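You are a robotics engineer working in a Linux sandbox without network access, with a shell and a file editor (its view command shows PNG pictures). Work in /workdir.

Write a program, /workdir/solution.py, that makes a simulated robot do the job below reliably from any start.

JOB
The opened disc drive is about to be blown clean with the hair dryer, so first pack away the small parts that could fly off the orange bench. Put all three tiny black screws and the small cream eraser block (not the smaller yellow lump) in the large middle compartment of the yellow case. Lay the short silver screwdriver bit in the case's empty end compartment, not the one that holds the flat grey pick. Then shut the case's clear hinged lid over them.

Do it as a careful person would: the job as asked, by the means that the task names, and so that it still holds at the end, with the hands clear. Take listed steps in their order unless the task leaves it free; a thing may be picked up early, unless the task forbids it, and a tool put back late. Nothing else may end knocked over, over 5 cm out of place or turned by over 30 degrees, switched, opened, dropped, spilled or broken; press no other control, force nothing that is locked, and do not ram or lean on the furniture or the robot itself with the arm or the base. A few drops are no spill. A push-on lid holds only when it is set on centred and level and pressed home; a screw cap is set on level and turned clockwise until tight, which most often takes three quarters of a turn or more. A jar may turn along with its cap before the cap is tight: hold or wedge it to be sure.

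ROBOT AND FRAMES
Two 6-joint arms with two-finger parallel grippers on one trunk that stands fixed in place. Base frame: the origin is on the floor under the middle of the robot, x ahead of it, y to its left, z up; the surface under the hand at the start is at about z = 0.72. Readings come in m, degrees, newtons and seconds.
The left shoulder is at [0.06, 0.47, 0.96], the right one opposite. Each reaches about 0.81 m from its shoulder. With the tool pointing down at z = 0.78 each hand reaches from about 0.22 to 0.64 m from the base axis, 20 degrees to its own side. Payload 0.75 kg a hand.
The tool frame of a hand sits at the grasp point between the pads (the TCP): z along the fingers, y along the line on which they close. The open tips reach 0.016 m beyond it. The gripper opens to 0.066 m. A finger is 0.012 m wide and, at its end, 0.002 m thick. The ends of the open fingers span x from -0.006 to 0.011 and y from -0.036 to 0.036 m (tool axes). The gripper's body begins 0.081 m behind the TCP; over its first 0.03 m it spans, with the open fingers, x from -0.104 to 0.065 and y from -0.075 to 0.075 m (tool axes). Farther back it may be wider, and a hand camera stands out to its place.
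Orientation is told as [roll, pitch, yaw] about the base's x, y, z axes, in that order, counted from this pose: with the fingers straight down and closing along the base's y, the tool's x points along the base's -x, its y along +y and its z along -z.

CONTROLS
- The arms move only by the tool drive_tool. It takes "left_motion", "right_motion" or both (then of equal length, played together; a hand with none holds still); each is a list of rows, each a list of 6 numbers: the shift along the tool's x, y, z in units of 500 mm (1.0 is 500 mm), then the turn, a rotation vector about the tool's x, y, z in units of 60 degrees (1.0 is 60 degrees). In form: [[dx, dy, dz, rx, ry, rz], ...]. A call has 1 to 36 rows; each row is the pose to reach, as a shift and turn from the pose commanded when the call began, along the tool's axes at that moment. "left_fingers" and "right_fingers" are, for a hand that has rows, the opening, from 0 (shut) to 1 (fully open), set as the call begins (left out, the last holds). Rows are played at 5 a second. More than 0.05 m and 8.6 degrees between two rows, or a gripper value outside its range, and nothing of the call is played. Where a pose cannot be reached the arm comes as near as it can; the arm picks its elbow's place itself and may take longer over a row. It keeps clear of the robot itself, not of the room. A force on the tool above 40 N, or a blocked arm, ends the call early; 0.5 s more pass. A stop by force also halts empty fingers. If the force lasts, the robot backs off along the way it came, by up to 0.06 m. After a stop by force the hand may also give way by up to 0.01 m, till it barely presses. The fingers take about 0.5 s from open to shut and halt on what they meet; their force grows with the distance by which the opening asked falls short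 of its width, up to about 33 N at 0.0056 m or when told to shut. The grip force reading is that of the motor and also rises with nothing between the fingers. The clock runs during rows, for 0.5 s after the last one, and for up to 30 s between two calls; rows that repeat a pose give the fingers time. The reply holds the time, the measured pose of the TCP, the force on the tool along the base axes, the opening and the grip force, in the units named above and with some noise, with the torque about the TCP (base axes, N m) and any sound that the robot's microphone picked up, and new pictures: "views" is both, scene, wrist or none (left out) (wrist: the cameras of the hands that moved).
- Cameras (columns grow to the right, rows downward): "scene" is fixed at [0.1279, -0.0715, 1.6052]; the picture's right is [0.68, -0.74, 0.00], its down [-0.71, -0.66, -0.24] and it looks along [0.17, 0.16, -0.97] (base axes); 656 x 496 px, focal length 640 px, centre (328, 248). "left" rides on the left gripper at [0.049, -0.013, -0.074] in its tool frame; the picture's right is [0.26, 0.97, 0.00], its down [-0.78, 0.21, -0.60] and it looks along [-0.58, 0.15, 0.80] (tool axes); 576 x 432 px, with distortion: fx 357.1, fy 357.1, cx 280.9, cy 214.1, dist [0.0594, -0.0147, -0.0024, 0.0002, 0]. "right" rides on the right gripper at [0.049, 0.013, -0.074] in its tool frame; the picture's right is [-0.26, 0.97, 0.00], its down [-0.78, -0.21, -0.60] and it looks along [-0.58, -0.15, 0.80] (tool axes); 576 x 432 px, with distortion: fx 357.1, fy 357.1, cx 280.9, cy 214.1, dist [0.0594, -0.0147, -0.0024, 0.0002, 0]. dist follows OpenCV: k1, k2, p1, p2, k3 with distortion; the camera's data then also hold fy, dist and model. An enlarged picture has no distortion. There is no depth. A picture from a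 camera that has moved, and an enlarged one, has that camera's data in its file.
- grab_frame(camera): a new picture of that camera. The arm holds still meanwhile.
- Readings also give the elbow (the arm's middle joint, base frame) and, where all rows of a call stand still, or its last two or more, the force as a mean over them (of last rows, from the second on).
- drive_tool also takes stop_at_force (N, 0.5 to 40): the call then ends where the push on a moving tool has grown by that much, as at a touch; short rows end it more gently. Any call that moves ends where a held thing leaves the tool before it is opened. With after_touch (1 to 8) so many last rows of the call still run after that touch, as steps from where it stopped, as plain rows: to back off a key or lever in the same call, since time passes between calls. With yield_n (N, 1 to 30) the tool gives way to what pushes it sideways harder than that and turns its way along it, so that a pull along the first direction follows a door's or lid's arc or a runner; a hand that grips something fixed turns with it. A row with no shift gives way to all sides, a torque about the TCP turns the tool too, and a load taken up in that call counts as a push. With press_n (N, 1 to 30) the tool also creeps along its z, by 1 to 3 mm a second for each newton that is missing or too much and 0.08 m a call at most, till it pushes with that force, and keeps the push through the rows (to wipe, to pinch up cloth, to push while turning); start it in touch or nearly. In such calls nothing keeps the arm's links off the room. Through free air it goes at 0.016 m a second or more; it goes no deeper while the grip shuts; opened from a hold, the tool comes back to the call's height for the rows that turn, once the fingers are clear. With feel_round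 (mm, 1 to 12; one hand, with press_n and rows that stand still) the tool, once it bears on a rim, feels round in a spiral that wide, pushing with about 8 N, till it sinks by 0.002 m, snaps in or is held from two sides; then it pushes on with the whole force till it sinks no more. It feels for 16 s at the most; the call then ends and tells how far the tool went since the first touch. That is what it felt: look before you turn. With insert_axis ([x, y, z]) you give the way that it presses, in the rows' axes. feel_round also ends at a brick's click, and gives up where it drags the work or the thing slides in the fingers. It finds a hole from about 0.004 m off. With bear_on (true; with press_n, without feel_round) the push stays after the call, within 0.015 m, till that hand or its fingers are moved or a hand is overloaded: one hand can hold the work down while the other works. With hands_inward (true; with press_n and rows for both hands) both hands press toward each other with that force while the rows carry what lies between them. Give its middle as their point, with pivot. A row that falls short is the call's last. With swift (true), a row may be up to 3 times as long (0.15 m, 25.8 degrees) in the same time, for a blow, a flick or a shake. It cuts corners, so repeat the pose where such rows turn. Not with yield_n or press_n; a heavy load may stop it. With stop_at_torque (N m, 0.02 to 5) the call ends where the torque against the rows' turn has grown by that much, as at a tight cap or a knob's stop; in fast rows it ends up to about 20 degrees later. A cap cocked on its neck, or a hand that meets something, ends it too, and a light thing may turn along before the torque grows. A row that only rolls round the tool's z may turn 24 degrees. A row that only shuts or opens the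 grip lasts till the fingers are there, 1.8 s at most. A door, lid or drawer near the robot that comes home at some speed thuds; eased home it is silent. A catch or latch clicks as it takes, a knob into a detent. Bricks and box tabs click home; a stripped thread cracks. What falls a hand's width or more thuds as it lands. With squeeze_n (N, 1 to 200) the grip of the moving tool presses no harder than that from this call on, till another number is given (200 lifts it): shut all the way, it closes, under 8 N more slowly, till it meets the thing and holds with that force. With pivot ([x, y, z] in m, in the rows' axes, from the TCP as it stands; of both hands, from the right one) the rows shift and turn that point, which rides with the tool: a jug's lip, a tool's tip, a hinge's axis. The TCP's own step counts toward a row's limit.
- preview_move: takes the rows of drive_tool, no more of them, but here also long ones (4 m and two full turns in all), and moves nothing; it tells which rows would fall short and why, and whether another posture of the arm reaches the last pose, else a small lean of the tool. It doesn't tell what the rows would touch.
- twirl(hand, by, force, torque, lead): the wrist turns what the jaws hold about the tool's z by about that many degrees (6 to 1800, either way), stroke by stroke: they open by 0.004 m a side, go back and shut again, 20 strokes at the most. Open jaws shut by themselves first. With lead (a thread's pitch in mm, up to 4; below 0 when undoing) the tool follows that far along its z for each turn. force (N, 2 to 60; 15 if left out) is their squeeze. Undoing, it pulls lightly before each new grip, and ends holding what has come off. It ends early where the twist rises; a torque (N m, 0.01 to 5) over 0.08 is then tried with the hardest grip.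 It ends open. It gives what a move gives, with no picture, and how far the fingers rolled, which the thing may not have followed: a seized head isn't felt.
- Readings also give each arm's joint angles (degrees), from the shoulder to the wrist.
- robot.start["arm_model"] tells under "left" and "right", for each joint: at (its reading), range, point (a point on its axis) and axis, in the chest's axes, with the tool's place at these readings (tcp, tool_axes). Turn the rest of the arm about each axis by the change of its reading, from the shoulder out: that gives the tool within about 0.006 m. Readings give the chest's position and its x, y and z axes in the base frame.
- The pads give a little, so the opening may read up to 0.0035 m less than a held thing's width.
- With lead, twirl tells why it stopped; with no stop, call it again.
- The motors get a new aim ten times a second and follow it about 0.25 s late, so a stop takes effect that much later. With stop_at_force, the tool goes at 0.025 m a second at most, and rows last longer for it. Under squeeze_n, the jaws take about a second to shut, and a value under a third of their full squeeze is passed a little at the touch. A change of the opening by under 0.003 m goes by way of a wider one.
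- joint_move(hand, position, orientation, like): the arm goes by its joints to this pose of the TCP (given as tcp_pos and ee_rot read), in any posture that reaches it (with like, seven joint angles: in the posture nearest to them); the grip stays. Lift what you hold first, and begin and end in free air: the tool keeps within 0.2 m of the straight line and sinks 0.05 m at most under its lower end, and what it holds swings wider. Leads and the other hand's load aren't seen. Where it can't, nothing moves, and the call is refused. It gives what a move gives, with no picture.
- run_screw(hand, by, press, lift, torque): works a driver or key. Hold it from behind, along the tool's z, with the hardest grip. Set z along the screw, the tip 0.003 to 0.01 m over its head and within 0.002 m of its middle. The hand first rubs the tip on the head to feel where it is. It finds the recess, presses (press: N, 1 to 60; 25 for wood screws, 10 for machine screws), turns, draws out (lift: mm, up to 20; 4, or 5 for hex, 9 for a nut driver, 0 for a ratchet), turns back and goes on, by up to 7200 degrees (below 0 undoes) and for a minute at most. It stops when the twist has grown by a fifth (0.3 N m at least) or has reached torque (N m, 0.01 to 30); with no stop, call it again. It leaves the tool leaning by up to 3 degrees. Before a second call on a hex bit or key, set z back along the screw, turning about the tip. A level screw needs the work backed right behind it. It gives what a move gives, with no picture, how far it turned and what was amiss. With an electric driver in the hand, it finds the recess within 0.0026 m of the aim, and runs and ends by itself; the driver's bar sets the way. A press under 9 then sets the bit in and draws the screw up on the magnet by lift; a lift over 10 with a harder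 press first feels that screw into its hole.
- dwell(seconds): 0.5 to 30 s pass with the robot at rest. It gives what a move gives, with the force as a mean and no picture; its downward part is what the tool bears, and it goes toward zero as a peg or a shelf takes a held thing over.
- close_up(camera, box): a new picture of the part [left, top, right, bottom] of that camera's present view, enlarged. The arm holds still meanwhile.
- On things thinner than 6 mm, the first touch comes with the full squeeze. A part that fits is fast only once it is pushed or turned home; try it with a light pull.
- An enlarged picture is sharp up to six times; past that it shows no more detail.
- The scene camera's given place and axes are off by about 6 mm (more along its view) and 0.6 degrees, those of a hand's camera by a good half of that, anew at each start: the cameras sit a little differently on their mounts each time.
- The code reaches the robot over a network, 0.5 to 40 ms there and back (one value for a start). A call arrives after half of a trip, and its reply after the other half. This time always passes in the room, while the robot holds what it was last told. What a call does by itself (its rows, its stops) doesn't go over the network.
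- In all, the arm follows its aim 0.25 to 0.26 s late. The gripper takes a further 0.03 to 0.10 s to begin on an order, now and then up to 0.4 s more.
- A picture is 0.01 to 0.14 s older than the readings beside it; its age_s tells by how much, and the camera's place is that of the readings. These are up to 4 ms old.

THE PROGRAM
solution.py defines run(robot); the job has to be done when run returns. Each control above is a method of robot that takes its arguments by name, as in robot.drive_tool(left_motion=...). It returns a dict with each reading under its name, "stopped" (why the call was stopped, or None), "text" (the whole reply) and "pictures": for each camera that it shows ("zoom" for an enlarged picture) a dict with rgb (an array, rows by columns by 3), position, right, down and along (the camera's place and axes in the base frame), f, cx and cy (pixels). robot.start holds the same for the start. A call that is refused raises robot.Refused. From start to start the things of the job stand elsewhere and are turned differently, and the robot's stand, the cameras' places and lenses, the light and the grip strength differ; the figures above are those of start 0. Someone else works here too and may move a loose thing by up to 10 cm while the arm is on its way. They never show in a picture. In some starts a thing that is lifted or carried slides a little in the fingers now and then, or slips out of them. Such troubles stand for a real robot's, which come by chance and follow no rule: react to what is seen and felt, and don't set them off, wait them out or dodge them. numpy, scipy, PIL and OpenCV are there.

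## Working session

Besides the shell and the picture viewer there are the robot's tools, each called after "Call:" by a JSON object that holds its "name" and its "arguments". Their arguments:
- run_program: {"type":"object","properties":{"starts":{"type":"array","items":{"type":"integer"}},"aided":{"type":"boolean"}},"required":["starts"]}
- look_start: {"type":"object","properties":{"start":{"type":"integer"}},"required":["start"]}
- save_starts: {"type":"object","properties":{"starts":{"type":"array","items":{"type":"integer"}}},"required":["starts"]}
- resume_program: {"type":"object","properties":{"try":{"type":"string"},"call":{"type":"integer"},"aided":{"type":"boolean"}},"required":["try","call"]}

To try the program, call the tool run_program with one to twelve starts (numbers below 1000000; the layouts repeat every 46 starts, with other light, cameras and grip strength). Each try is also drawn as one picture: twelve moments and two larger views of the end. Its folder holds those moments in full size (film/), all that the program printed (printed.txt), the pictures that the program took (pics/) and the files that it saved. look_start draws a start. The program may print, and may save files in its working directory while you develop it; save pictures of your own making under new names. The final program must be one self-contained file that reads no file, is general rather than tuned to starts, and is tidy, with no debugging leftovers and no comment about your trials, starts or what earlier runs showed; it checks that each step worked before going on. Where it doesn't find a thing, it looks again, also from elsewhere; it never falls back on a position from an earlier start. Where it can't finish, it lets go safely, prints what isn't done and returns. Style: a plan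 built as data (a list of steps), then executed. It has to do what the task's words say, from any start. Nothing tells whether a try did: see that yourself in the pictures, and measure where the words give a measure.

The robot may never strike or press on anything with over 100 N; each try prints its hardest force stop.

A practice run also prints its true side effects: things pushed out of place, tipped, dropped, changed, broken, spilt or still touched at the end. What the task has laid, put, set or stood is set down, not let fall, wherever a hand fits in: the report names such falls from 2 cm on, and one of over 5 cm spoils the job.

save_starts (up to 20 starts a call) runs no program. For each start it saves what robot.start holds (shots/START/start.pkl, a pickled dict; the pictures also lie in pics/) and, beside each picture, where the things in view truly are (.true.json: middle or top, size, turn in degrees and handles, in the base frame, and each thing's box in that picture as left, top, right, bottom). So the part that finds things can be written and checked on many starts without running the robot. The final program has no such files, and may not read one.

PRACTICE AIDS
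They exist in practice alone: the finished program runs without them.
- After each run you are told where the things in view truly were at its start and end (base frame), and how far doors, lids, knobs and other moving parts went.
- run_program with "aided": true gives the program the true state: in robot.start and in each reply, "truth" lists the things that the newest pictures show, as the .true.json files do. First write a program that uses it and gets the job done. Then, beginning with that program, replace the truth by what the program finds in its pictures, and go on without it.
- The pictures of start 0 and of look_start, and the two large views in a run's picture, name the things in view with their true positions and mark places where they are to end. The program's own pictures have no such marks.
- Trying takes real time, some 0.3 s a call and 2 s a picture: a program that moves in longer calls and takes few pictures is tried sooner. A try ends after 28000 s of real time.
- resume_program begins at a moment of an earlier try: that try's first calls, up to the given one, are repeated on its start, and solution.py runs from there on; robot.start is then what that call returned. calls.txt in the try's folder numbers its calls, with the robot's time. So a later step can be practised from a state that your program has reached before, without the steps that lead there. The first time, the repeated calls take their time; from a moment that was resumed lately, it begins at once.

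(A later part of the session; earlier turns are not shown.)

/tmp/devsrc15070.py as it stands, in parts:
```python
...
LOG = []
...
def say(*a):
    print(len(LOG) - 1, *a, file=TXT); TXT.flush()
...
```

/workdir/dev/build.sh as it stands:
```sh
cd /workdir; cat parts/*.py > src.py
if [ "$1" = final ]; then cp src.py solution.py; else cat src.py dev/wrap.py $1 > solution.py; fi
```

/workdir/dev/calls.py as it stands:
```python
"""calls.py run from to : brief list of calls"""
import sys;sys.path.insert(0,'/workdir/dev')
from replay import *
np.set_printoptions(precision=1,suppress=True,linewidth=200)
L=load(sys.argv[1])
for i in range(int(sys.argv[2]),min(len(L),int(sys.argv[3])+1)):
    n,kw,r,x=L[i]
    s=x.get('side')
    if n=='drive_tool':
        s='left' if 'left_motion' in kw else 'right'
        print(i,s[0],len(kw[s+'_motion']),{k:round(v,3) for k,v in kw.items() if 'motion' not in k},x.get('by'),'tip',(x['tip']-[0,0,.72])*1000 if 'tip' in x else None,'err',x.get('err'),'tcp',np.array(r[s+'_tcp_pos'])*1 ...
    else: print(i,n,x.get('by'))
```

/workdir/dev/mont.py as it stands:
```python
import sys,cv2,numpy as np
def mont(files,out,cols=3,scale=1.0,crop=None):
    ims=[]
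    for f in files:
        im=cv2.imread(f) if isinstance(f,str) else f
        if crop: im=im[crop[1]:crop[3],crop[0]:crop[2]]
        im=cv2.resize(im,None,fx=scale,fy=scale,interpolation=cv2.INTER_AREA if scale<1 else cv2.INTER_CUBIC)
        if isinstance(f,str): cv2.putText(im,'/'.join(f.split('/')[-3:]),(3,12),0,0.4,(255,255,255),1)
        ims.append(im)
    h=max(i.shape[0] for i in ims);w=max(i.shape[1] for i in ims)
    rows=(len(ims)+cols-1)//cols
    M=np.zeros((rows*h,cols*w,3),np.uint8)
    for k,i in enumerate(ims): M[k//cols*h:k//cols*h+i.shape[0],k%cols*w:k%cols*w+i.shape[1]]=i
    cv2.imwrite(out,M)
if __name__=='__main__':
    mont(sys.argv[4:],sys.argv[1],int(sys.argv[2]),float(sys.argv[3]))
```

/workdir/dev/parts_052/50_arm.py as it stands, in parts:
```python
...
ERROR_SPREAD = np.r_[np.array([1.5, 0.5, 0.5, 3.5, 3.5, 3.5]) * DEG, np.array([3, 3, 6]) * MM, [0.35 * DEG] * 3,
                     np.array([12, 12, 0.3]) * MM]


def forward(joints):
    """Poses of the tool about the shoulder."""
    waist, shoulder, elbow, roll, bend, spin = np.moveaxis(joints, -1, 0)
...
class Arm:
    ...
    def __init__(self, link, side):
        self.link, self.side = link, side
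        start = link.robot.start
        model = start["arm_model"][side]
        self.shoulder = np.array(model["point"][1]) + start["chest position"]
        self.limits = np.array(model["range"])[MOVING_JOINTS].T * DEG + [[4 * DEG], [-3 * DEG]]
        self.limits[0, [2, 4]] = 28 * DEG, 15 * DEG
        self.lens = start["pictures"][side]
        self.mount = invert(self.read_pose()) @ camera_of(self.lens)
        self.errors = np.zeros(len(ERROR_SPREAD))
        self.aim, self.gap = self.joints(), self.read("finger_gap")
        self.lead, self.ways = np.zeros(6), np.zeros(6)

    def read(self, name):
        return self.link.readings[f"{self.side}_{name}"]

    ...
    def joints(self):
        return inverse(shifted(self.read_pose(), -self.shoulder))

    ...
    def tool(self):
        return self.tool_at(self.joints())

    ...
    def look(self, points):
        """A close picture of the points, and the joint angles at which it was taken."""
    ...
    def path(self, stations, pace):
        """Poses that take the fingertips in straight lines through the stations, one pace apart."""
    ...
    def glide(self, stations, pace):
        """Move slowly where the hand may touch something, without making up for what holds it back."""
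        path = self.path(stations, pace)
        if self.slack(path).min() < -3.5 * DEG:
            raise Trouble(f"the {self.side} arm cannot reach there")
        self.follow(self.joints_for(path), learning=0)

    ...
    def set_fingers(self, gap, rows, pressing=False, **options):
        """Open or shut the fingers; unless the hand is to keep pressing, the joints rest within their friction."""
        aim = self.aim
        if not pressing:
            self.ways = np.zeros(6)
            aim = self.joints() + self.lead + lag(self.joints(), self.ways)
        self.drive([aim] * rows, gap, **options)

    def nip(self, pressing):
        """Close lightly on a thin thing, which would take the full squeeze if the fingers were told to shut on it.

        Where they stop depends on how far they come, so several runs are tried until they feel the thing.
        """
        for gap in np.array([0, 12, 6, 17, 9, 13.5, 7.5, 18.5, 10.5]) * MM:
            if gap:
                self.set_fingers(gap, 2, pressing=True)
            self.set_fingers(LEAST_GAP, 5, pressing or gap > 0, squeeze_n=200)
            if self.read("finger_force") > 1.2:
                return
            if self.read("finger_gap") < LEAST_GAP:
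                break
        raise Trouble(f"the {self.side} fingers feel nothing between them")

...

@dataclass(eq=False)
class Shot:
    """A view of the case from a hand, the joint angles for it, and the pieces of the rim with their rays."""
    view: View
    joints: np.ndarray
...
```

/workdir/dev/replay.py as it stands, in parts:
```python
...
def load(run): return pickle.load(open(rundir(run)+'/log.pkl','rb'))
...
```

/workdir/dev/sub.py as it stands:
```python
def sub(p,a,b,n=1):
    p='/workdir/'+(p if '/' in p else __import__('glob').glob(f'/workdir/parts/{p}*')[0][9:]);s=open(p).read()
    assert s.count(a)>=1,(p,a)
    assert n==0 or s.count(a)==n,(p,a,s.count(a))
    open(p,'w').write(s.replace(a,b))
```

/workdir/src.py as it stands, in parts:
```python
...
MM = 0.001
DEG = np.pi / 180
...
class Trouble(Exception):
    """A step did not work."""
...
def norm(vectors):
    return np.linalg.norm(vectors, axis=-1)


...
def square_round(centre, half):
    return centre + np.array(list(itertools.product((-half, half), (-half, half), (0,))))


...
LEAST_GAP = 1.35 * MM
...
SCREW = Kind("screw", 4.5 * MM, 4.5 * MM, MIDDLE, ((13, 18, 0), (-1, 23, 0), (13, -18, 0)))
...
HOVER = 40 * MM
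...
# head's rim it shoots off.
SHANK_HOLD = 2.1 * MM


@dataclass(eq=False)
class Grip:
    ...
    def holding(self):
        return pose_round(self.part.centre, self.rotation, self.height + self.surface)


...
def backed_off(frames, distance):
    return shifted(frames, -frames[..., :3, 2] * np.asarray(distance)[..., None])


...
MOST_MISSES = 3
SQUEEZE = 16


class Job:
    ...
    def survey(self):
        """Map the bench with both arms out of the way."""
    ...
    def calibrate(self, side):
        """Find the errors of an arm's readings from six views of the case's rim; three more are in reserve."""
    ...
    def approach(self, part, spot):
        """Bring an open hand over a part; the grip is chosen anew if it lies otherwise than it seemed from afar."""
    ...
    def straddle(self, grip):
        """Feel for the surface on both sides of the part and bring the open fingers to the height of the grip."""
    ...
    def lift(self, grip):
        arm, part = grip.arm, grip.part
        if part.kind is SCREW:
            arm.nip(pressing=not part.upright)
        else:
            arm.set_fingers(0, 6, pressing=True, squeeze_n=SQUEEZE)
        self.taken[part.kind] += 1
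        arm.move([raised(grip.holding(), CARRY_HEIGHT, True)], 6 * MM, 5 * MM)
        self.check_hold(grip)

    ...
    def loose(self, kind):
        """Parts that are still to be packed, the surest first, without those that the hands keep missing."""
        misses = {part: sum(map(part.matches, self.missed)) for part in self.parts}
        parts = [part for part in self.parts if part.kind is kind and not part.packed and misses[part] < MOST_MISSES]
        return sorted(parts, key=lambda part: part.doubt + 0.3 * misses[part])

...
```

```bash
cd /workdir && cp -r parts dev/parts_055 && python - <<'E'
import sys; sys.path.insert(0,'dev')
from sub import sub
s=open('parts/50_arm.py').read()
a=s.index('    def nip(self'); b=s.index('\n\n@dataclass(eq=False)\nclass Shot')
s=s[:a]+'''    def clasp(self):
        self.gripping = True
        self.set_fingers(0, 6, pressing=True, squeeze_n=SQUEEZE)

    def nip(self, width, pressing):
        """Close lightly on a tiny thing, which the full squeeze could shoot off.

        Whatever stops the fingers well short of the opening asked gets the full squeeze, and they miss each opening
        by up to a millimetre. So they go for ever narrower ones, which also centres the thing, until they feel it.
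        """
        self.gripping = True
        for gap in np.maximum(width + NIP_STEPS, LEAST_GAP):
            self.set_fingers(gap, 2, pressing, squeeze_n=200)
            if self.read("finger_force") > 1.2:
                return
            if self.read("finger_gap") < LEAST_GAP:
                break
            pressing = True
            self.set_fingers(gap + 5 * MM, 1, pressing)
        raise Trouble(f"the {self.side} fingers feel nothing between them")

    def let_go(self):
        """Open by the least step that the fingers take directly, without swinging wider first."""
        if self.gripping:
            self.gripping = False
            self.set_fingers(self.read("finger_gap") + 5 * MM, 4)

    def holds_something(self):
        return self.gripping and self.read("finger_gap") > 0.5 * MM and self.read("finger_force") > 0.35
'''+s[b:]
open('parts/50_arm.py','w').write(s)
sub('50','self.aim, self.gap = self.joints(), self.read("finger_gap")','self.aim, self.gap, self.gripping = self.joints(), self.read("finger_gap"), False')
sub('50','''                     np.array([12, 12, 0.3]) * MM]
''','''                     np.array([12, 12, 0.3]) * MM]
SQUEEZE = 16
# How much wider than a tiny thing the fingers are told to stop, one time after the other.
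NIP_STEPS = np.interp(range(36), (0, 3, 8, 20, 35), (3.5, 1.2, 0, -0.5, -2.5)) * MM
''')
sub('70','SQUEEZE = 16\n','')
sub('70','''            arm.nip(pressing=not part.upright)
        else:
            arm.set_fingers(0, 6, pressing=True, squeeze_n=SQUEEZE)''','''            arm.nip(SHANK_WIDTH if part.upright else HEAD_WIDTH, pressing=not part.upright)
        else:
            arm.clasp()''')
sub('60','SHANK_HOLD = 2.1 * MM\n','SHANK_HOLD = 2.1 * MM\nSHANK_WIDTH, HEAD_WIDTH = 2 * MM, 4 * MM\n')
E
cat > dev/g21.py <<'E'

import sys
FORCE = [None]
_leanings = leanings
def leanings(yaws):
    yaw, pitch, roll, costs = _leanings(yaws)
    if FORCE[0] is not None and sys._getframe(1).f_code.co_name == 'plan_grip':
        costs = costs + 100 * (np.abs(pitch - FORCE[0] * DEG) > DEG)
    return yaw, pitch, roll, costs
def trial(robot):
    job = Job(robot); job.survey(); job.calibrate('left'); job.calibrate('right')
    rng = np.random.default_rng(int(abs(job.room.case[0, 3]) * 1e6))
    part = None; used = []; lying = 0
    for n in range(130):
        if len(LOG) > CALLS: break
        try:
            if part is None or n % 8 == 0:
                if n: job.survey()
                ps = sorted((p for p in job.loose(SCREW) if p.doubt < .5 and not p.in_case and not any(norm(p.centre - u) < 8 * MM for u in used)), key=lambda p: p.centre[1])
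                if not ps: break
                part = ps[n // 8 % len(ps)]
            job.tried = job.tried[-1:] if rng.random() < .5 else []
            FORCE[0] = None if len(LOG) < CALLS * .55 else int(rng.choice([-45, -35, -25, 25, 35]))
            try: grip = job.approach(part, SCREW.spots[0])
            except Trouble: job.missed += [part] * 2 * (FORCE[0] is None); raise
            arm = grip.arm; part = grip.part
            if not part.upright:
                lying += 1
                if lying % 9 == 0: used.append(part.centre); part = None; continue
            job.straddle(grip)
            k = len(LOG) - 1; why = ''; after = None
            rd = lambda: (round(arm.read('finger_gap') / MM, 1), round(arm.read('finger_force'), 1))
            try:
                arm.nip(SHANK_WIDTH if part.upright else HEAD_WIDTH, not part.upright)
                if n % 4 == 3 or arm.read('finger_gap') > 2.3 * MM or not part.upright:
                    here = arm.tool(); arm.glide([backed_off(here, 12 * MM)], 6 * MM); after = rd(); arm.glide([here], 3 * MM)
            except Trouble as t: why = 'left' if 'held' in str(t) else 'nothing' if 'nothing' in str(t) else str(t)[-80:]
            ok = not why and arm.holds_something()
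            seq = [(round(e[1][arm.side + '_fingers'] * 66, 2), round(e[2][arm.side + '_finger_gap'] / MM, 1), round(e[2][arm.side + '_finger_force'], 1)) for e in LOG[k + 1:] if 'squeeze_n' in e[1]]
            if not ok: arm.look(square_round(part.centre, 25 * MM))
            say('TRY', repr(dict(k=k, ok=bool(ok), up=part.upright, pitch=round(grip.pitch / DEG), roll=round(grip.roll / DEG), xy=(part.centre[:2] / MM).round(1).tolist(), side=arm.side, seq=seq, why=why, after=after)))
            arm.let_go()
            arm.glide([backed_off(grip.holding(), HOVER)], 10 * MM)
            if not ok: part = None
        except Trouble:
            part = None
CALLS = 1700
E
bash dev/build.sh dev/g21.py; rm -rf runs/049_* runs/050_*/pics runs/053_*/pics runs/052_*/pics
```

```text
(no output)
```

Call:
{"name": "run_program", "arguments": {"starts": [129,139,140,143,146,147], "aided": true}}

```text
start 129: the program ran to its end; ended at 2180 s after 1703 calls; force stops 0; side effects: none; picture: runs/056_start129/film.png
truly, at the start (base frame, m): screw case middle well top [0.475, -0.072, 0.723], turned -90.0 degrees; laptop screw middle [0.5, -0.314, 0.723], turned 102.0 degrees; eraser middle [0.435, 0.051, 0.723], turned -116.0 degrees; driver bit middle [0.343, 0.081, 0.723], turned -94.0 degrees; screw case near well top [0.433, -0.072, 0.723], turned -90.0 degrees; clear case lid middle [0.48, -0.126, 0.774], turned to 110.0 degrees (shut 0.0, open 180.0); hair dryer cord middle [0.593, -0.253, 0.726]; screw case middle [0.48, -0.07, 0.729], turned -90.0 degrees; prying pick middle [0.524, -0.055, 0.724], turned -90.0 degrees; mains tester middle [0.722, -0.211, 0.727], turned 5.0 degrees; flat screwdriver middle [0.765, -0.221, 0.729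], turned 11.0 degrees; near memory clip middle [0.717, -0.038, 0.748], turned to 0.0 degrees (shut 0.0, open 4.0); rosin lump middle [0.692, -0.443, 0.744], turned -90.0 degrees; memory module middle [0.751, -0.03, 0.746], turned -85.0 degrees; opened laptop middle [0.746, -0.019, 0.74], turned -85.0 degrees; solder coil middle [0.721, -0.467, 0.746], turned -90.0 degrees
truly, at the end (base frame, m): laptop screw middle [0.46, 0.17, 0.723], turned 77.0 degrees; screw case middle well top [0.475, -0.072, 0.723], turned -90.0 degrees; eraser middle [0.435, 0.051, 0.723], turned -116.0 degrees; driver bit middle [0.343, 0.081, 0.723], turned -94.0 degrees; screw case near well top [0.433, -0.072, 0.723], turned -90.0 degrees; clear case lid middle [0.48, -0.126, 0.774], turned to 110.0 degrees (shut 0.0, open 180.0); screw case middle [0.48, -0.07, 0.729], turned -90.0 degrees; prying pick middle [0.524, -0.055, 0.724], turned -90.0 degrees; test lead middle [0.607, 0.325, 0.73]; network plug middle [0.603, 0.356, 0.724], turned -137.0 degrees; floor fan vanes middle [0.283, -0.664, 0.99], turned to 0.0 degrees (shut 0.0, open 180.0); red meter plug middle [0.651, 0.316, 0.758], turned -102.0 degrees; zero knob middle [0.704, 0.308, 0.755], turned to -0.0 degrees (shut -90.0, open 90.0); range dial middle [0.687, 0.352, 0.756], turned to -0.0 degrees (shut 0.0, open 330.0); black meter plug middle [0.668, 0.396, 0.758], turned -102.0 degrees; test lead middle [0.707, 0.364, 0.748]
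truly, parts that move: clear case lid turns from 0 (shut) to 180 (open) degrees: 110 at the start, 110 to 110 on the way, 110 at the end; near memory clip turns from 0 (shut) to 4 (open) degrees: 0 at the start, 0 to 0 on the way, 0 at the end; black laptop lid turns from 0 (shut) to 125 (open) degrees: -0 at the start, -0 to -0 on the way, -0 at the end; far memory clip turns from 0 (shut) to 4 (open) degrees: 0 at the start, 0 to 0 on the way, 0 at the end; laser sled slides from 0 (shut) to 16 (open) mm: 0 at the start, 0 to 0 on the way, 0 at the end; silver laptop lid turns from 0 (shut) to 130 (open) degrees: -0 at the start, -0 to -0 on the way, -0 at the end; tweezer arm turns from 0 (shut) to 3 (open) degrees: -0 at the start, -0 to -0 on the way, -0 at the end; zero knob turns from -90 (shut) to 90 (open) degrees: -0 at the start, -0 to -0 on the way, -0 at the end

start 139: the program ran to its end; ended at 2217 s after 1712 calls; force stops 0; side effects: none; picture: runs/056_start139/film.png
truly, at the start (base frame, m): screw case middle well top [0.475, -0.072, 0.723], turned -90.0 degrees; laptop screw middle [0.474, -0.009, 0.723], turned 175.0 degrees; eraser middle [0.549, 0.126, 0.723], turned -89.0 degrees; driver bit middle [0.369, -0.043, 0.723], turned -61.0 degrees; screw case near well top [0.433, -0.072, 0.723], turned -90.0 degrees; clear case lid middle [0.48, -0.126, 0.774], turned to 110.0 degrees (shut 0.0, open 180.0); screw case middle [0.48, -0.07, 0.729], turned -90.0 degrees; prying pick middle [0.524, -0.055, 0.724], turned -90.0 degrees; test lead middle [0.607, 0.325, 0.73]; red meter plug middle [0.651, 0.316, 0.758], turned -102.0 degrees; network plug middle [0.603, 0.356, 0.724], turned -137.0 degrees; near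 memory clip middle [0.717, -0.038, 0.748], turned to 0.0 degrees (shut 0.0, open 4.0); zero knob middle [0.704, 0.308, 0.755], turned to -0.0 degrees (shut -90.0, open 90.0); hair dryer cord middle [0.593, -0.253, 0.726]; range dial middle [0.687, 0.352, 0.756], turned to -0.0 degrees (shut 0.0, open 330.0); memory module middle [0.751, -0.03, 0.746], turned -85.0 degrees
truly, at the end (base frame, m): laptop screw middle [0.348, 0.139, 0.723], turned -164.0 degrees; screw case middle well top [0.475, -0.072, 0.723], turned -90.0 degrees; laptop screw middle [0.477, 0.0, 0.723], turned -180.0 degrees; eraser middle [0.549, 0.126, 0.723], turned -89.0 degrees; driver bit middle [0.369, -0.043, 0.723], turned -61.0 degrees; screw case near well top [0.433, -0.072, 0.723], turned -90.0 degrees; clear case lid middle [0.48, -0.126, 0.774], turned to 110.0 degrees (shut 0.0, open 180.0); screw case middle [0.48, -0.07, 0.729], turned -90.0 degrees; floor fan vanes middle [0.284, -0.664, 0.99], turned to 0.0 degrees (shut 0.0, open 180.0); prying pick middle [0.524, -0.055, 0.724], turned -90.0 degrees; test lead middle [0.607, 0.325, 0.73]; network plug middle [0.603, 0.356, 0.724], turned -137.0 degrees; red meter plug middle [0.651, 0.316, 0.758], turned -102.0 degrees; zero knob middle [0.704, 0.308, 0.755], turned to -0.0 degrees (shut -90.0, open 90.0); range dial middle [0.687, 0.352, 0.756], turned to -0.0 degrees (shut 0.0, open 330.0); black meter plug middle [0.668, 0.396, 0.758], turned -102.0 degrees
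truly, parts that move: clear case lid turns from 0 (shut) to 180 (open) degrees: 110 at the start, 110 to 110 on the way, 110 at the end; near memory clip turns from 0 (shut) to 4 (open) degrees: 0 at the start, 0 to 0 on the way, 0 at the end; zero knob turns from -90 (shut) to 90 (open) degrees: -0 at the start, -0 to -0 on the way, -0 at the end; range dial turns from 0 (shut) to 330 (open) degrees: -0 at the start, -0 to -0 on the way, -0 at the end; black laptop lid turns from 0 (shut) to 125 (open) degrees: -0 at the start, -0 to -0 on the way, -0 at the end; laser sled slides from 0 (shut) to 16 (open) mm: 0 at the start, 0 to 0 on the way, 0 at the end; far memory clip turns from 0 (shut) to 4 (open) degrees: 0 at the start, 0 to 0 on the way, 0 at the end; drive spindle turns from 0 (shut) to 360 (open) degrees: -0 at the start, -0 to -0 on the way, -0 at the end

start 140: the program ran to its end; ended at 2319 s after 1748 calls; force stops 0; side effects: none; picture: runs/056_start140/film.png
truly, at the start (base frame, m): screw case middle well top [0.457, 0.003, 0.723], turned -45.0 degrees; laptop screw middle [0.577, -0.089, 0.723], turned -178.0 degrees; eraser middle [0.351, 0.151, 0.723], turned 111.0 degrees; driver bit middle [0.374, 0.019, 0.723], turned 41.0 degrees; screw case near well top [0.428, -0.027, 0.723], turned -45.0 degrees; clear case lid middle [0.499, -0.032, 0.774], turned to 110.0 degrees (shut 0.0, open 180.0); screw case middle [0.46, 0.007, 0.729], turned -45.0 degrees; red meter plug middle [0.307, 0.401, 0.758], turned -57.0 degrees; test lead middle [0.27, 0.377, 0.73]; zero knob middle [0.351, 0.433, 0.755], turned to -0.0 degrees (shut -90.0, open 90.0); prying pick middle [0.48, 0.049, 0.724], turned -45.0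 degrees; laser sled middle [0.565, 0.333, 0.76], slid to 0.0 (shut 0.0, open 0.016); range dial middle [0.307, 0.452, 0.756], turned to -0.0 degrees (shut 0.0, open 330.0); network plug middle [0.245, 0.395, 0.724], turned -92.0 degrees; near memory clip middle [0.604, 0.198, 0.748], turned to 0.0 degrees (shut 0.0, open 4.0); drive spindle middle [0.602, 0.324, 0.76], turned to -0.0 degrees (shut 0.0, open 360.0)
truly, at the end (base frame, m): laptop screw middle [0.343, 0.132, 0.723], turned -60.0 degrees; screw case middle well top [0.457, 0.003, 0.723], turned -45.0 degrees; eraser middle [0.344, 0.166, 0.723], turned 106.0 degrees; driver bit middle [0.374, 0.019, 0.723], turned 41.0 degrees; screw case near well top [0.428, -0.027, 0.723], turned -45.0 degrees; clear case lid middle [0.499, -0.032, 0.774], turned to 110.0 degrees (shut 0.0, open 180.0); prying pick middle [0.48, 0.049, 0.724], turned -45.0 degrees; screw case middle [0.46, 0.007, 0.729], turned -45.0 degrees; test lead middle [0.27, 0.377, 0.73]; near memory clip middle [0.604, 0.198, 0.748], turned to 0.0 degrees (shut 0.0, open 4.0); red meter plug middle [0.307, 0.401, 0.758], turned -57.0 degrees; black laptop lid middle [0.611, 0.23, 0.723], turned to -0.0 degrees (shut 0.0, open 125.0); opened laptop middle [0.612, 0.231, 0.74], turned -40.0 degrees; memory module middle [0.623, 0.227, 0.746], turned -40.0 degrees; zero knob middle [0.351, 0.433, 0.755], turned to -0.0 degrees (shut -90.0, open 90.0); laser sled middle [0.565, 0.333, 0.76], slid to 0.0 (shut 0.0, open 0.016)
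truly, parts that move: clear case lid turns from 0 (shut) to 180 (open) degrees: 110 at the start, 110 to 110 on the way, 110 at the end; zero knob turns from -90 (shut) to 90 (open) degrees: -0 at the start, -0 to -0 on the way, -0 at the end; laser sled slides from 0 (shut) to 16 (open) mm: 0 at the start, 0 to 0 on the way, 0 at the end; range dial turns from 0 (shut) to 330 (open) degrees: -0 at the start, -0 to -0 on the way, -0 at the end; near memory clip turns from 0 (shut) to 4 (open) degrees: 0 at the start, 0 to 0 on the way, 0 at the end; drive spindle turns from 0 (shut) to 360 (open) degrees: -0 at the start, -0 to -0 on the way, -0 at the end; black laptop lid turns from 0 (shut) to 125 (open) degrees: -0 at the start, -0 to -0 on the way, -0 at the end; far memory clip turns from 0 (shut) to 4 (open) degrees: 0 at the start, 0 to 0 on the way, 0 at the end

start 143: the program ran to its end; ended at 2211 s after 1710 calls; force stops 0; side effects: none; picture: runs/056_start143/film.png
truly, at the start (base frame, m): laptop screw middle [0.453, 0.063, 0.723], turned 111.0 degrees; screw case middle well top [0.492, -0.033, 0.723], turned -45.0 degrees; laptop screw middle [0.399, 0.065, 0.723], turned 38.0 degrees; eraser middle [0.447, 0.091, 0.723], turned -136.0 degrees; driver bit middle [0.339, -0.122, 0.723], turned -91.0 degrees; screw case near well top [0.463, -0.062, 0.723], turned -45.0 degrees; clear case lid middle [0.535, -0.068, 0.774], turned to 110.0 degrees (shut 0.0, open 180.0); prying pick middle [0.515, 0.013, 0.724], turned -45.0 degrees; screw case middle [0.495, -0.028, 0.729], turned -45.0 degrees; red meter plug middle [0.343, 0.366, 0.758], turned -57.0 degrees; test lead middle [0.306, 0.341, 0.73]; near memory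 clip middle [0.64, 0.162, 0.748], turned to 0.0 degrees (shut 0.0, open 4.0); laser sled middle [0.601, 0.297, 0.76], slid to 0.0 (shut 0.0, open 0.016); zero knob middle [0.386, 0.398, 0.755], turned to -0.0 degrees (shut -90.0, open 90.0); memory module middle [0.659, 0.192, 0.746], turned -40.0 degrees; opened laptop middle [0.647, 0.196, 0.74], turned -40.0 degrees
truly, at the end (base frame, m): laptop screw middle [0.473, 0.075, 0.722], turned -25.0 degrees; screw case middle well top [0.492, -0.033, 0.723], turned -45.0 degrees; laptop screw middle [0.417, 0.078, 0.723], turned -60.0 degrees; eraser middle [0.447, 0.091, 0.723], turned -136.0 degrees; driver bit middle [0.339, -0.122, 0.723], turned -91.0 degrees; screw case near well top [0.463, -0.062, 0.723], turned -45.0 degrees; clear case lid middle [0.535, -0.068, 0.774], turned to 110.0 degrees (shut 0.0, open 180.0); screw case middle [0.495, -0.028, 0.729], turned -45.0 degrees; prying pick middle [0.515, 0.013, 0.724], turned -45.0 degrees; range dial middle [0.343, 0.417, 0.756], turned to -0.0 degrees (shut 0.0, open 330.0); red meter plug middle [0.343, 0.366, 0.758], turned -57.0 degrees; test lead middle [0.349, 0.439, 0.748]; zero knob middle [0.386, 0.398, 0.755], turned to -0.0 degrees (shut -90.0, open 90.0); network plug middle [0.28, 0.36, 0.724], turned -92.0 degrees; test lead middle [0.306, 0.341, 0.73]; multimeter middle [0.375, 0.435, 0.737], turned -57.0 degrees
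truly, parts that move: clear case lid turns from 0 (shut) to 180 (open) degrees: 110 at the start, 110 to 110 on the way, 110 at the end; near memory clip turns from 0 (shut) to 4 (open) degrees: 0 at the start, 0 to 0 on the way, 0 at the end; laser sled slides from 0 (shut) to 16 (open) mm: 0 at the start, 0 to 0 on the way, 0 at the end; zero knob turns from -90 (shut) to 90 (open) degrees: -0 at the start, -0 to -0 on the way, -0 at the end; range dial turns from 0 (shut) to 330 (open) degrees: -0 at the start, -0 to -0 on the way, -0 at the end; black laptop lid turns from 0 (shut) to 125 (open) degrees: -0 at the start, -0 to -0 on the way, -0 at the end; far memory clip turns from 0 (shut) to 4 (open) degrees: 0 at the start, 0 to 0 on the way, 0 at the end

start 146: the program ran to its end; ended at 2203 s after 1750 calls; force stops 0; side effects: none; picture: runs/056_start146/film.png
truly, at the start (base frame, m): laptop screw middle [0.459, 0.055, 0.723], turned 11.0 degrees; screw case middle well top [0.475, -0.072, 0.723], turned -90.0 degrees; laptop screw middle [0.473, -0.151, 0.723], turned 68.0 degrees; eraser middle [0.509, 0.108, 0.723], turned -162.0 degrees; driver bit middle [0.371, -0.003, 0.723], turned -22.0 degrees; screw case near well top [0.433, -0.072, 0.723], turned -90.0 degrees; clear case lid middle [0.48, -0.126, 0.774], turned to 110.0 degrees (shut 0.0, open 180.0); hair dryer cord middle [0.593, -0.253, 0.726]; screw case middle [0.48, -0.07, 0.729], turned -90.0 degrees; test lead middle [0.607, 0.325, 0.73]; red meter plug middle [0.651, 0.316, 0.758], turned -102.0 degrees; network plug middle [0.603, 0.356, 0.724], turned -137.0 degrees; prying pick middle [0.524, -0.055, 0.724], turned -90.0 degrees; mains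 tester middle [0.722, -0.211, 0.727], turned 5.0 degrees; flat screwdriver middle [0.765, -0.221, 0.729], turned 11.0 degrees; zero knob middle [0.704, 0.308, 0.755], turned to -0.0 degrees (shut -90.0, open 90.0)
truly, at the end (base frame, m): laptop screw middle [0.462, 0.064, 0.723], turned 60.0 degrees; screw case middle well top [0.475, -0.072, 0.723], turned -90.0 degrees; eraser middle [0.509, 0.108, 0.723], turned -162.0 degrees; driver bit middle [0.371, -0.003, 0.723], turned -22.0 degrees; screw case near well top [0.433, -0.072, 0.723], turned -90.0 degrees; clear case lid middle [0.48, -0.126, 0.774], turned to 110.0 degrees (shut 0.0, open 180.0); test lead middle [0.607, 0.325, 0.73]; network plug middle [0.603, 0.356, 0.724], turned -137.0 degrees; floor fan vanes middle [0.283, -0.664, 0.99], turned to 0.0 degrees (shut 0.0, open 180.0); red meter plug middle [0.651, 0.316, 0.758], turned -102.0 degrees; screw case middle [0.48, -0.07, 0.729], turned -90.0 degrees; prying pick middle [0.524, -0.055, 0.724], turned -90.0 degrees; range dial middle [0.687, 0.352, 0.756], turned to -0.0 degrees (shut 0.0, open 330.0); zero knob middle [0.704, 0.308, 0.755], turned to -0.0 degrees (shut -90.0, open 90.0); black meter plug middle [0.668, 0.396, 0.758], turned -102.0 degrees; test lead middle [0.707, 0.364, 0.748]
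truly, parts that move: clear case lid turns from 0 (shut) to 180 (open) degrees: 110 at the start, 110 to 110 on the way, 110 at the end; zero knob turns from -90 (shut) to 90 (open) degrees: -0 at the start, -0 to -0 on the way, -0 at the end; silver laptop lid turns from 0 (shut) to 130 (open) degrees: -0 at the start, -0 to -0 on the way, -0 at the end; near memory clip turns from 0 (shut) to 4 (open) degrees: 0 at the start, 0 to 0 on the way, 0 at the end; black laptop lid turns from 0 (shut) to 125 (open) degrees: -0 at the start, -0 to -0 on the way, -0 at the end; far memory clip turns from 0 (shut) to 4 (open) degrees: 0 at the start, 0 to 0 on the way, 0 at the end; laser sled slides from 0 (shut) to 16 (open) mm: 0 at the start, 0 to 0 on the way, 0 at the end; range dial turns from 0 (shut) to 330 (open) degrees: -0 at the start, -0 to -0 on the way, -0 at the end

start 147: the program ran to its end; ended at 2177 s after 1704 calls; force stops 0; side effects: none; picture: runs/056_start147/film.png
truly, at the start (base frame, m): screw case middle well top [0.457, 0.002, 0.723], turned -45.0 degrees; laptop screw middle [0.549, -0.141, 0.723], turned -106.0 degrees; eraser middle [0.401, 0.066, 0.723], turned -51.0 degrees; driver bit middle [0.238, 0.115, 0.723], turned 154.0 degrees; screw case near well top [0.428, -0.027, 0.723], turned -45.0 degrees; clear case lid middle [0.499, -0.033, 0.774], turned to 110.0 degrees (shut 0.0, open 180.0); laser sled middle [0.565, 0.333, 0.76], slid to 0.0 (shut 0.0, open 0.016); near memory clip middle [0.604, 0.198, 0.748], turned to 0.0 degrees (shut 0.0, open 4.0); drive spindle middle [0.602, 0.324, 0.76], turned to -0.0 degrees (shut 0.0, open 360.0); prying pick middle [0.48, 0.048, 0.724], turned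 -45.0 degrees; disc tray middle [0.593, 0.339, 0.756], slid to 0.0 (shut 0.0, open 0.095); memory module middle [0.623, 0.227, 0.746], turned -40.0 degrees; disc drive middle [0.603, 0.323, 0.758], turned -56.0 degrees; opened laptop middle [0.612, 0.231, 0.74], turned -40.0 degrees; red meter plug middle [0.307, 0.401, 0.758], turned -57.0 degrees; black laptop lid middle [0.611, 0.23, 0.723], turned to -0.0 degrees (shut 0.0, open 125.0)
truly, at the end (base frame, m): laptop screw middle [0.359, 0.168, 0.723], turned 15.0 degrees; screw case middle well top [0.457, 0.002, 0.723], turned -45.0 degrees; eraser middle [0.401, 0.066, 0.723], turned -51.0 degrees; screw case near well top [0.428, -0.027, 0.723], turned -45.0 degrees; clear case lid middle [0.499, -0.033, 0.774], turned to 110.0 degrees (shut 0.0, open 180.0); prying pick middle [0.48, 0.048, 0.724], turned -45.0 degrees; screw case middle [0.46, 0.007, 0.729], turned -45.0 degrees; test lead middle [0.27, 0.377, 0.73]; red meter plug middle [0.307, 0.401, 0.758], turned -57.0 degrees; zero knob middle [0.351, 0.433, 0.755], turned to -0.0 degrees (shut -90.0, open 90.0); near memory clip middle [0.604, 0.198, 0.748], turned to 0.0 degrees (shut 0.0, open 4.0); laser sled middle [0.565, 0.333, 0.76], slid to 0.0 (shut 0.0, open 0.016); black laptop lid middle [0.611, 0.23, 0.723], turned to -0.0 degrees (shut 0.0, open 125.0); range dial middle [0.307, 0.452, 0.756], turned to -0.0 degrees (shut 0.0, open 330.0); opened laptop middle [0.612, 0.231, 0.74], turned -40.0 degrees; memory module middle [0.623, 0.227, 0.746], turned -40.0 degrees
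truly, parts that move: clear case lid turns from 0 (shut) to 180 (open) degrees: 110 at the start, 110 to 110 on the way, 110 at the end; laser sled slides from 0 (shut) to 16 (open) mm: 0 at the start, 0 to 0 on the way, 0 at the end; near memory clip turns from 0 (shut) to 4 (open) degrees: 0 at the start, 0 to 0 on the way, 0 at the end; drive spindle turns from 0 (shut) to 360 (open) degrees: -0 at the start, -0 to -0 on the way, -0 at the end; disc tray slides from 0 (shut) to 95 (open) mm: 0 at the start, 0 to 0 on the way, 0 at the end; black laptop lid turns from 0 (shut) to 125 (open) degrees: -0 at the start, -0 to -0 on the way, -0 at the end; range dial turns from 0 (shut) to 330 (open) degrees: -0 at the start, -0 to -0 on the way, -0 at the end; zero knob turns from -90 (shut) to 90 (open) degrees: -0 at the start, -0 to -0 on the way, -0 at the end
```

```bash
cd /workdir && cat > dev/t_g21.py <<'E'
import glob,collections,numpy as np,sys
R=[]
for f in sorted(glob.glob('runs/%s_*/dev.txt'%sys.argv[1])):
    lines=open(f).read().split('\n')
    for i,l in enumerate(lines):
        if ' TRY ' in l:
            d=eval(l.split(' TRY ',1)[1],{'np':np}); d['run']=f.split('/')[1][-3:]; R.append(d)
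            if not d['ok']:
                import re
                s=next((x for x in lines[i:] if ' survey ' in x),'')
                P=np.array([[int(a),int(b)] for a,b in re.findall(r's\((-?\d+),(-?\d+)',s)]).reshape(-1,2)
                d['moved']=round(np.linalg.norm(P-d['xy'],axis=1).min()) if len(P) else None
for up in (True,False):
  for name,sel in (('flat',lambda d:abs(d['pitch'])<=15),('pitched',lambda d:abs(d['pitch'])>15)):
    r=[d for d in R if d['up']==up and sel(d)]
    if not r: continue
    ok=[d for d in r if d['ok']]
    print('up' if up else 'lying',name,len(r),'fail',len(r)-len(ok),'tries',np.percentile([len(d['seq']) for d in ok],[0,25,50,75,95,100]),'gap',np.histogram([d['seq'][-1][1] for d in ok],[0,1.6,2.3,3,3.6,4.3,9])[0],'force',np.histogram([d['seq'][-1][2] for d in ok],[0,1.5,2,3,4,8,40])[0],'after',np.histogram([d['after'][1] for d in r if d['after']],[0,.36,.6,.9,1.2,2,40])[0])
for d in R:
    if not d['ok']: print(d['run'],d['k'],'up' if d['up'] else 'ly',d['pitch'],d['roll'],len(d['seq']),d['seq'][-3:],d['why'][:20],d['after'],'moved',d['moved'])
E
python dev/t_g21.py 056; grep -h thud runs/056_*/dev.txt | head
```

```text
up flat 98 fail 2 tries [ 3.  9. 10. 12. 14. 19.] gap [ 0 93  1  0  2  0] force [16 28 45  6  1  0] after [ 0  0  1  0 13 11]
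up pitched 143 fail 8 tries [ 6.   9.  11.  12.  14.3 18. ] gap [  0 131   4   0   0   0] force [16 46 69  4  0  0] after [ 0  0  2  4 11 18]Traceback (most recent call last):
  File "/workdir/dev/t_g21.py", line 18, in <module>
    print('up' if up else 'lying',name,len(r),'fail',len(r)-len(ok),'tries',np.percentile([len(d['seq']) for d in ok],[0,25,50,75,95,100]),'gap',np.histogram([d['seq'][-1][1] for d in ok],[0,1.6,2.3,3,3.6,4.3,9])[0],'force',np.histogram([d['seq'][-1][2] for d in ok],[0,1.5,2,3,4,8,40])[0],'after',np.histogram([d['after'][1] for d in r if d['after']],[0,.36,.6,.9,1.2,2,40])[0])
                                                                            ~~~~~~~~~~~~~^^^^^^^^^^^^^^^^^^^^^^^^^^^^^^^^^^^^^^^^^^^^^^^^^
    return _quantile_unchecked(
        a, q, axis, out, overwrite_input, method, keepdims, weights)
    return _ureduce(a,
                    func=_quantile_ureduce_func,
    ...<5 lines>...
                    overwrite_input=overwrite_input,
                    method=method)
    r = func(a, **kwargs)
    result = _quantile(arr,
                       quantiles=q,
    ...<2 lines>...
                       out=out,
                       weights=wgt)
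    slices_having_nans = np.isnan(arr[-1, ...])
                                  ~~~^^^^^^^^^
IndexError: index -1 is out of bounds for axis 0 with size 0
```

```bash
cd /workdir && sed -i "s/np.percentile(\[len(d\['seq'\]) for d in ok\]/np.percentile([len(d['seq']) for d in ok] or [0]/" dev/t_g21.py; python dev/t_g21.py 056; grep -h thud runs/056_*/dev.txt | head; grep -h TROUBLE runs/056_*/dev.txt | cut -d' ' -f2- | sort | uniq -c
```

```text
up flat 98 fail 2 tries [ 3.  9. 10. 12. 14. 19.] gap [ 0 93  1  0  2  0] force [16 28 45  6  1  0] after [ 0  0  1  0 13 11]
up pitched 143 fail 8 tries [ 6.   9.  11.  12.  14.3 18. ] gap [  0 131   4   0   0   0] force [16 46 69  4  0  0] after [ 0  0  2  4 11 18]
lying flat 4 fail 4 tries [0. 0. 0. 0. 0. 0.] gap [0 0 0 0 0 0] force [0 0 0 0 0 0] after [4 0 0 0 0 0]
lying pitched 10 fail 8 tries [1. 1. 1. 1. 1. 1.] gap [0 0 0 0 0 1] force [0 0 1 1 0 0] after [9 0 0 0 0 0]
129 381 up -25 0 9 [(2.48, 2.7, 0.1), (2.24, 3.0, 0.1), (2.0, 1.9, 1.4)]  (1.9, 1.0) moved 2
129 468 up -10 0 16 [(1.79, 2.3, 0.1), (1.75, 1.5, 0.1), (1.71, 0.8, 0.0)] nothing None moved 11
129 527 ly 30 0 11 [(4.0, 4.6, 0.1), (3.96, 4.6, 0.0), (3.92, 3.8, 2.0)]  (3.4, 0.1) moved 6
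129 580 ly 10 0 6 [(5.2, 4.9, 0.1), (4.96, 4.6, 0.4), (4.72, 4.6, 1.5)]  (4.2, 0.1) moved 4
129 1308 up -45 0 9 [(2.48, 2.7, 0.0), (2.24, 2.7, 0.0), (2.0, 1.1, 0.0)] nothing None moved 8
129 1369 ly -45 0 1 [(7.5, 8.7, 3.8)]  (7.6, 0.1) moved 2
129 1399 ly -35 0 1 [(7.5, 8.7, 1.8)]  (8.0, 0.0) moved 2
129 1431 ly 35 0 35 [(1.9, 1.9, 0.0), (1.77, 1.5, 0.1), (1.63, 1.1, 0.0)] nothing None moved 4
139 176 up 20 0 15 [(1.83, 2.3, 0.1), (1.79, 2.0, 0.1), (1.75, 1.0, 0.0)] nothing None moved 79
139 231 ly 0 0 1 [(7.5, 7.3, 1.5)]  (6.6, 0.1) moved 2
139 260 ly 5 0 1 [(7.5, 8.3, 3.2)]  (7.3, 0.0) moved 2
139 289 ly 0 0 1 [(7.5, 7.9, 2.7)]  (6.9, 0.1) moved 2
139 960 ly -25 0 1 [(7.5, 7.3, 1.5)]  (6.6, 0.1) moved 3
139 1002 ly 25 0 4 [(6.73, 6.6, 0.1), (5.97, 5.9, 0.0), (5.2, 6.6, 2.6)]  (5.9, 0.2) moved 1
139 1038 ly 35 0 2 [(7.5, 8.6, 1.1), (6.73, 6.9, 2.8)]  (5.9, 0.0) moved 8
139 1069 ly 25 0 3 [(7.5, 6.6, 0.5), (6.73, 7.9, 0.7), (5.97, 6.9, 1.7)]  (6.3, 0.0) moved 3
140 118 up 20 0 10 [(2.24, 2.2, 0.0), (2.0, 2.2, 0.1), (1.96, 1.2, 0.1)] nothing None moved 1
140 1213 up -25 0 13 [(1.92, 2.2, 0.2), (1.88, 1.9, 0.1), (1.83, 1.2, 0.0)] nothing None moved 0
143 1063 up -45 0 8 [(2.72, 2.4, 0.0), (2.48, 3.0, 0.1), (2.24, 1.9, 0.8)] left None moved 2
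143 1402 up -35 0 17 [(1.75, 2.2, 0.0), (1.71, 1.8, 0.1), (1.67, 1.1, 0.0)] nothing None moved 7
146 317 up 0 0 9 [(2.48, 1.5, 0.0), (2.24, 2.7, 0.0), (2.0, 1.1, 0.1)] nothing None moved 2
146 1708 up 35 0 20 [(1.63, 1.5, 0.0), (1.58, 1.5, 0.2), (1.54, 1.1, 0.1)] nothing None moved None
      1 TROUBLE no arm can take the screw where it lies
      3 TROUBLE the left fingers feel nothing between them
      1 TROUBLE the right arm stopped: stopped in row 2 (right hand): the held thing left the tool; the commanded pose is now the measured one
      6 TROUBLE the right fingers feel nothing between them
     12 TROUBLE the screw is not where it was seen
```

```bash
cd /workdir && cat > dev/t_g21b.py <<'E'
import glob,collections,numpy as np,sys
R=[]
for f in sorted(glob.glob('runs/%s_*/dev.txt'%sys.argv[1])):
    for l in open(f):
        if ' TRY ' in l:
            d=eval(l.split(' TRY ',1)[1],{'np':np}); d['run']=f.split('/')[1][-3:]; R.append(d)
S=collections.defaultdict(list)
for d in R:
    if d['up'] and d['ok']:
        for a,g,f in d['seq']: S[a].append(f)
print('bins 0,.35,.7,1.2,1.6,2,2.5,3,4,40')
for a in sorted(S,reverse=True): print(a,len(S[a]),np.histogram(S[a],[0,.35,.7,1.2,1.6,2,2.5,3,4,40])[0])
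for d in R:
    if d['up'] and not d['ok']: print(d['run'],d['k'],d['pitch'],' '.join(f'{g}/{f}' for a,g,f in d['seq']))
E
python dev/t_g21b.py 056
```

```text
bins 0,.35,.7,1.2,1.6,2,2.5,3,4,40
5.5 231 [228   3   0   0   0   0   0   0   0]
4.73 231 [230   0   1   0   0   0   0   0   0]
3.97 231 [226   2   2   0   0   1   0   0   0]
3.2 230 [229   1   0   0   0   0   0   0   0]
2.96 230 [222   6   2   0   0   0   0   0   0]
2.72 230 [194  18  13   3   1   0   0   0   1]
2.48 227 [183  11  19  11   3   0   0   0   0]
2.24 217 [147  19  20  12  13   6   0   0   0]
2.0 190 [124  14  18   5   6  14   6   3   0]
1.96 157 [86  8 18  9 14 13  9  0  0]
1.92 114 [59  5  9  9  9 15  6  2  0]
1.88 75 [33  2 11  5  5 11  7  1  0]
1.83 47 [26  1  2  6  1  4  4  3  0]
1.79 29 [9 0 2 3 3 8 4 0 0]
1.75 11 [5 1 1 0 1 2 0 1 0]
1.71 7 [5 0 0 0 1 0 1 0 0]
1.67 5 [4 0 0 0 0 0 1 0 0]
1.63 4 [1 0 1 0 0 1 1 0 0]
1.58 2 [0 0 0 1 1 0 0 0 0]
129 381 -25 5.7/0.0 5.3/0.0 4.2/0.1 3.4/0.1 3.4/0.1 3.8/0.0 2.7/0.1 3.0/0.1 1.9/1.4
129 468 -10 6.5/0.0 4.9/0.1 3.4/0.1 2.7/0.0 3.0/0.1 2.7/0.0 3.0/0.0 1.9/0.8 2.3/0.0 2.3/0.2 1.5/0.1 2.7/0.1 1.9/0.1 2.3/0.1 1.5/0.1 0.8/0.0
129 1308 -45 5.7/0.0 5.3/0.0 4.6/0.1 2.3/0.0 3.8/0.0 3.0/0.0 2.7/0.0 2.7/0.0 1.1/0.0
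139 176 20 5.9/0.0 5.6/0.0 4.6/0.1 3.0/0.0 2.3/0.1 3.0/0.1 3.6/0.0 1.7/0.0 2.6/0.0 2.0/0.1 2.0/0.1 1.7/0.0 2.3/0.1 2.0/0.1 1.0/0.0
140 118 20 5.5/0.0 5.3/0.1 4.6/0.1 4.1/0.0 2.2/0.0 2.4/0.1 3.1/0.0 2.2/0.0 2.2/0.1 1.2/0.1
140 1213 -25 5.8/0.1 5.5/0.1 2.9/0.1 4.1/0.1 2.6/0.1 2.4/0.1 1.9/0.0 2.9/0.1 2.2/0.1 2.6/0.1 2.2/0.2 1.9/0.1 1.2/0.0
143 1063 -45 5.8/0.1 4.8/0.0 3.3/0.1 3.4/0.0 3.2/0.0 2.4/0.0 3.0/0.1 1.9/0.8
143 1402 -35 5.6/0.0 5.3/0.0 4.3/0.1 2.5/0.0 2.4/0.0 3.4/0.1 3.4/0.0 3.2/0.0 1.9/0.8 2.1/0.3 2.2/0.0 1.9/0.5 2.2/0.0 2.1/0.1 2.2/0.0 1.8/0.1 1.1/0.0
146 317 0 5.3/0.0 4.9/0.1 3.0/0.0 3.0/0.0 3.0/0.2 1.9/0.1 1.5/0.0 2.7/0.0 1.1/0.1
146 1708 35 5.7/0.1 5.3/0.0 4.6/0.1 3.4/0.1 2.3/0.1 3.0/0.1 2.7/0.2 3.0/0.0 1.9/1.2 1.9/0.5 1.9/1.2 1.9/0.2 2.7/0.1 2.3/0.0 2.7/0.1 1.9/0.3 1.9/0.1 1.5/0.0 1.5/0.2 1.1/0.1
```

```bash
cd /workdir && cat dev/show.py | head -30; python dev/calls.py 056_start139 160 180 | cut -c1-190; python - <<'E'
import pickle
for run,ks in (('139',[176]),('140',[118,1213]),('146',[317]),('129',[468])):
    L=pickle.load(open(f'runs/056_start{run}/log.pkl','rb'))
    for k in ks:
        print(run,k,max(i for i in range(k) if L[i][0]=='close_up'),min(i for i in range(k,len(L)) if L[i][0]=='close_up'))
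E
```

```text
"""show.py run cols scale  idx|by ... : montage of the program's pictures with projected fingertips and case rim"""
import sys;sys.path.insert(0,'/workdir/dev')
from replay import *
from mont import mont
m=module()
def draw(run,i,L,marks=True):
    v=view(m,run,i,L);x=L[i][3];im=np.ascontiguousarray(v.rgb[...,::-1].astype(np.uint8))
    def dots(P,c):
        for u in v.project(P):
            if np.abs(u).max()<5000: cv2.circle(im,tuple(int(round(a)) for a in u),2,c,-1)
    if marks and 'tool' in x:
        dots(m.carry(x['tool'],[[.008,s*x['gap']/2,.0163] for s in (1,-1)]),(0,255,0))
        if x.get('case') is not None: dots(m.carry(x['case'],m.RIM_MIDDLES),(255,0,0))
    if marks and 'centre' in x: dots([x['centre']+np.array([np.cos(x['yaw']),np.sin(x['yaw']),0])*d for d in ((0,) if x['kind']=='screw' else (-.02,0,.02))],(255,255,0))
    cv2.putText(im,f"{os.path.basename(rundir(run))[4:]} {i} {x.get('by')}",(4,22),0,0.75,(255,255,255),2);return im
if __name__=='__main__':
    ims=[]
    for run in sorted(glob.glob('/workdir/runs/'+sys.argv[1])):
        L=load(run)
        for a in sys.argv[4:]:
            ims+=[draw(run,i,L,not os.environ.get('RAW')) for i in ([int(a)] if a.isdigit() else [i for i,e in enumerate(L) if e[3].get('by')==a and 'camera' in e[3]])]
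    mont(ims,'/workdir/view/a.png',int(sys.argv[2]),float(sys.argv[3]));print(len(ims))
160 r 8 {} glide/g tip [ 439.  -153.4    7. ] err [-0.6 -0.   1.8] tcp [ 433.7 -153.9  744.3] F [-7.2 -5.3  5.8] gap 2.0 1.3  
161 r 4 {'right_fingers': 0.106} None tip None err None tcp [ 433.7 -153.8  744.7] F [-0.4  0.3 -1.8] gap 7.9 0.2  
162 r 8 {} glide/g tip [ 438.3 -168.9   39.9] err [-0.2 -1.8 -1. ] tcp [ 432.7 -168.7  777.3] F [ 6.6  4.1 -9.7] gap 7.9 0.0  
163 r 8 {} move/travel tip [ 437.4 -169.8  134.2] err [-0.9 -1.  -0.8] tcp [ 431.  -168.3  871.8] F [ 2.4  0.7 -9.4] gap 7.9 0.0  
164 r 36 {'right_fingers': 0.235} move/travel tip [ 434.8 -167.9  135.2] err [-0.5 -1.2  0.2] tcp [ 426.1 -172.1  870.8] F [10.8  5.6 -4.6] gap 15.8 0.1  
165 r 9 {} move/travel tip [ 434.  -165.7   41. ] err [-1.4  1.   1.5] tcp [ 426.2 -171.6  776.4] F [ 0.7 -0.7  5.7] gap 15.8 0.0  
166 close_up find_again
167 r 8 {} move/straddle tip [ 437.5 -157.1   15.6] err [0.  0.6 1.5] tcp [ 429.9 -163.3  751. ] F [-9.5 -7.6  6.9] gap 15.8 0.0  
168 r 7 {} move/straddle tip [ 439.2 -151.9    7.7] err [0.5 1.4 1.3] tcp [ 431.7 -158.5  743. ] F [-6.9 -5.1  6.5] gap 15.8 0.1  
169 r 2 {} move/straddle tip [ 439.1 -153.     6.1] err [ 0.5  0.4 -0.3] tcp [ 431.5 -159.4  741.5] F [2.6 0.  5.4] gap 15.8 0.0  
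170 r 2 {} glide/g tip [ 438.8 -153.3    2.3] err [0.2 0.1 0.5] tcp [ 431.3 -159.8  737.7] F [-5.6 -3.5  7.5] gap 15.8 0.1  
171 r 2 {} glide/g tip [ 439.2 -153.1    2.5] err [0.6 0.3 3.6] tcp [ 431.7 -159.7  737.8] F [-7.  -5.7 12.3] gap 16.2 1.3  
172 r 2 {} settle/straddle tip [ 438.9 -153.6    2.5] err [ 0.2 -0.2 -1. ] tcp [ 431.3 -160.   737.9] F [ 1.3  0.3 -9.8] gap 15.8 0.2  
173 r 2 {} settle/straddle tip [ 439.2 -153.1    3. ] err [ 0.6  0.2 -0.4] tcp [ 431.7 -159.6  738.4] F [ 5.3  2.9 -9.1] gap 15.8 0.0  
174 r 2 {} settle/straddle tip [ 438.4 -153.5    2.7] err [-0.2 -0.1 -0.7] tcp [ 430.9 -160.   738.1] F [11.1  8.8 -8.9] gap 15.8 0.1  
175 r 2 {} settle/straddle tip [ 438.5 -153.6    2.9] err [-0.1 -0.2 -0.5] tcp [ 431.  -160.1  738.3] F [ 3.6  1.7 -8.8] gap 15.8 0.1  
176 r 2 {} settle/straddle tip [ 438.4 -153.4    3.1] err [-0.2 -0.  -0.3] tcp [ 430.9 -159.9  738.5] F [ 2.7  1.9 -9.2] gap 15.8 0.1  
177 r 2 {'squeeze_n': 200, 'right_fingers': 0.083} None tip None err None tcp [ 430.5 -160.2  738.7] F [-1.2  0.4 -2.6] gap 5.9 0.0  
178 r 1 {'right_fingers': 0.159} None tip None err None tcp [ 430.1 -159.2  738.8] F [ 4.4  3.3 -2.5] gap 10.9 0.0  
179 r 2 {'squeeze_n': 200, 'right_fingers': 0.072} None tip None err None tcp [ 430.5 -160.7  738.6] F [ 3.2  1.5 -2.3] gap 5.6 0.0  
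180 r 1 {'right_fingers': 0.147} None tip None err None tcp [ 430.4 -159.7  738.9] F [ 4.7  4.  -3.1] gap 8.9 0.0  
139 176 166 206
140 118 112 138
140 1213 1205 1239
146 317 301 335
129 468 451 500
```

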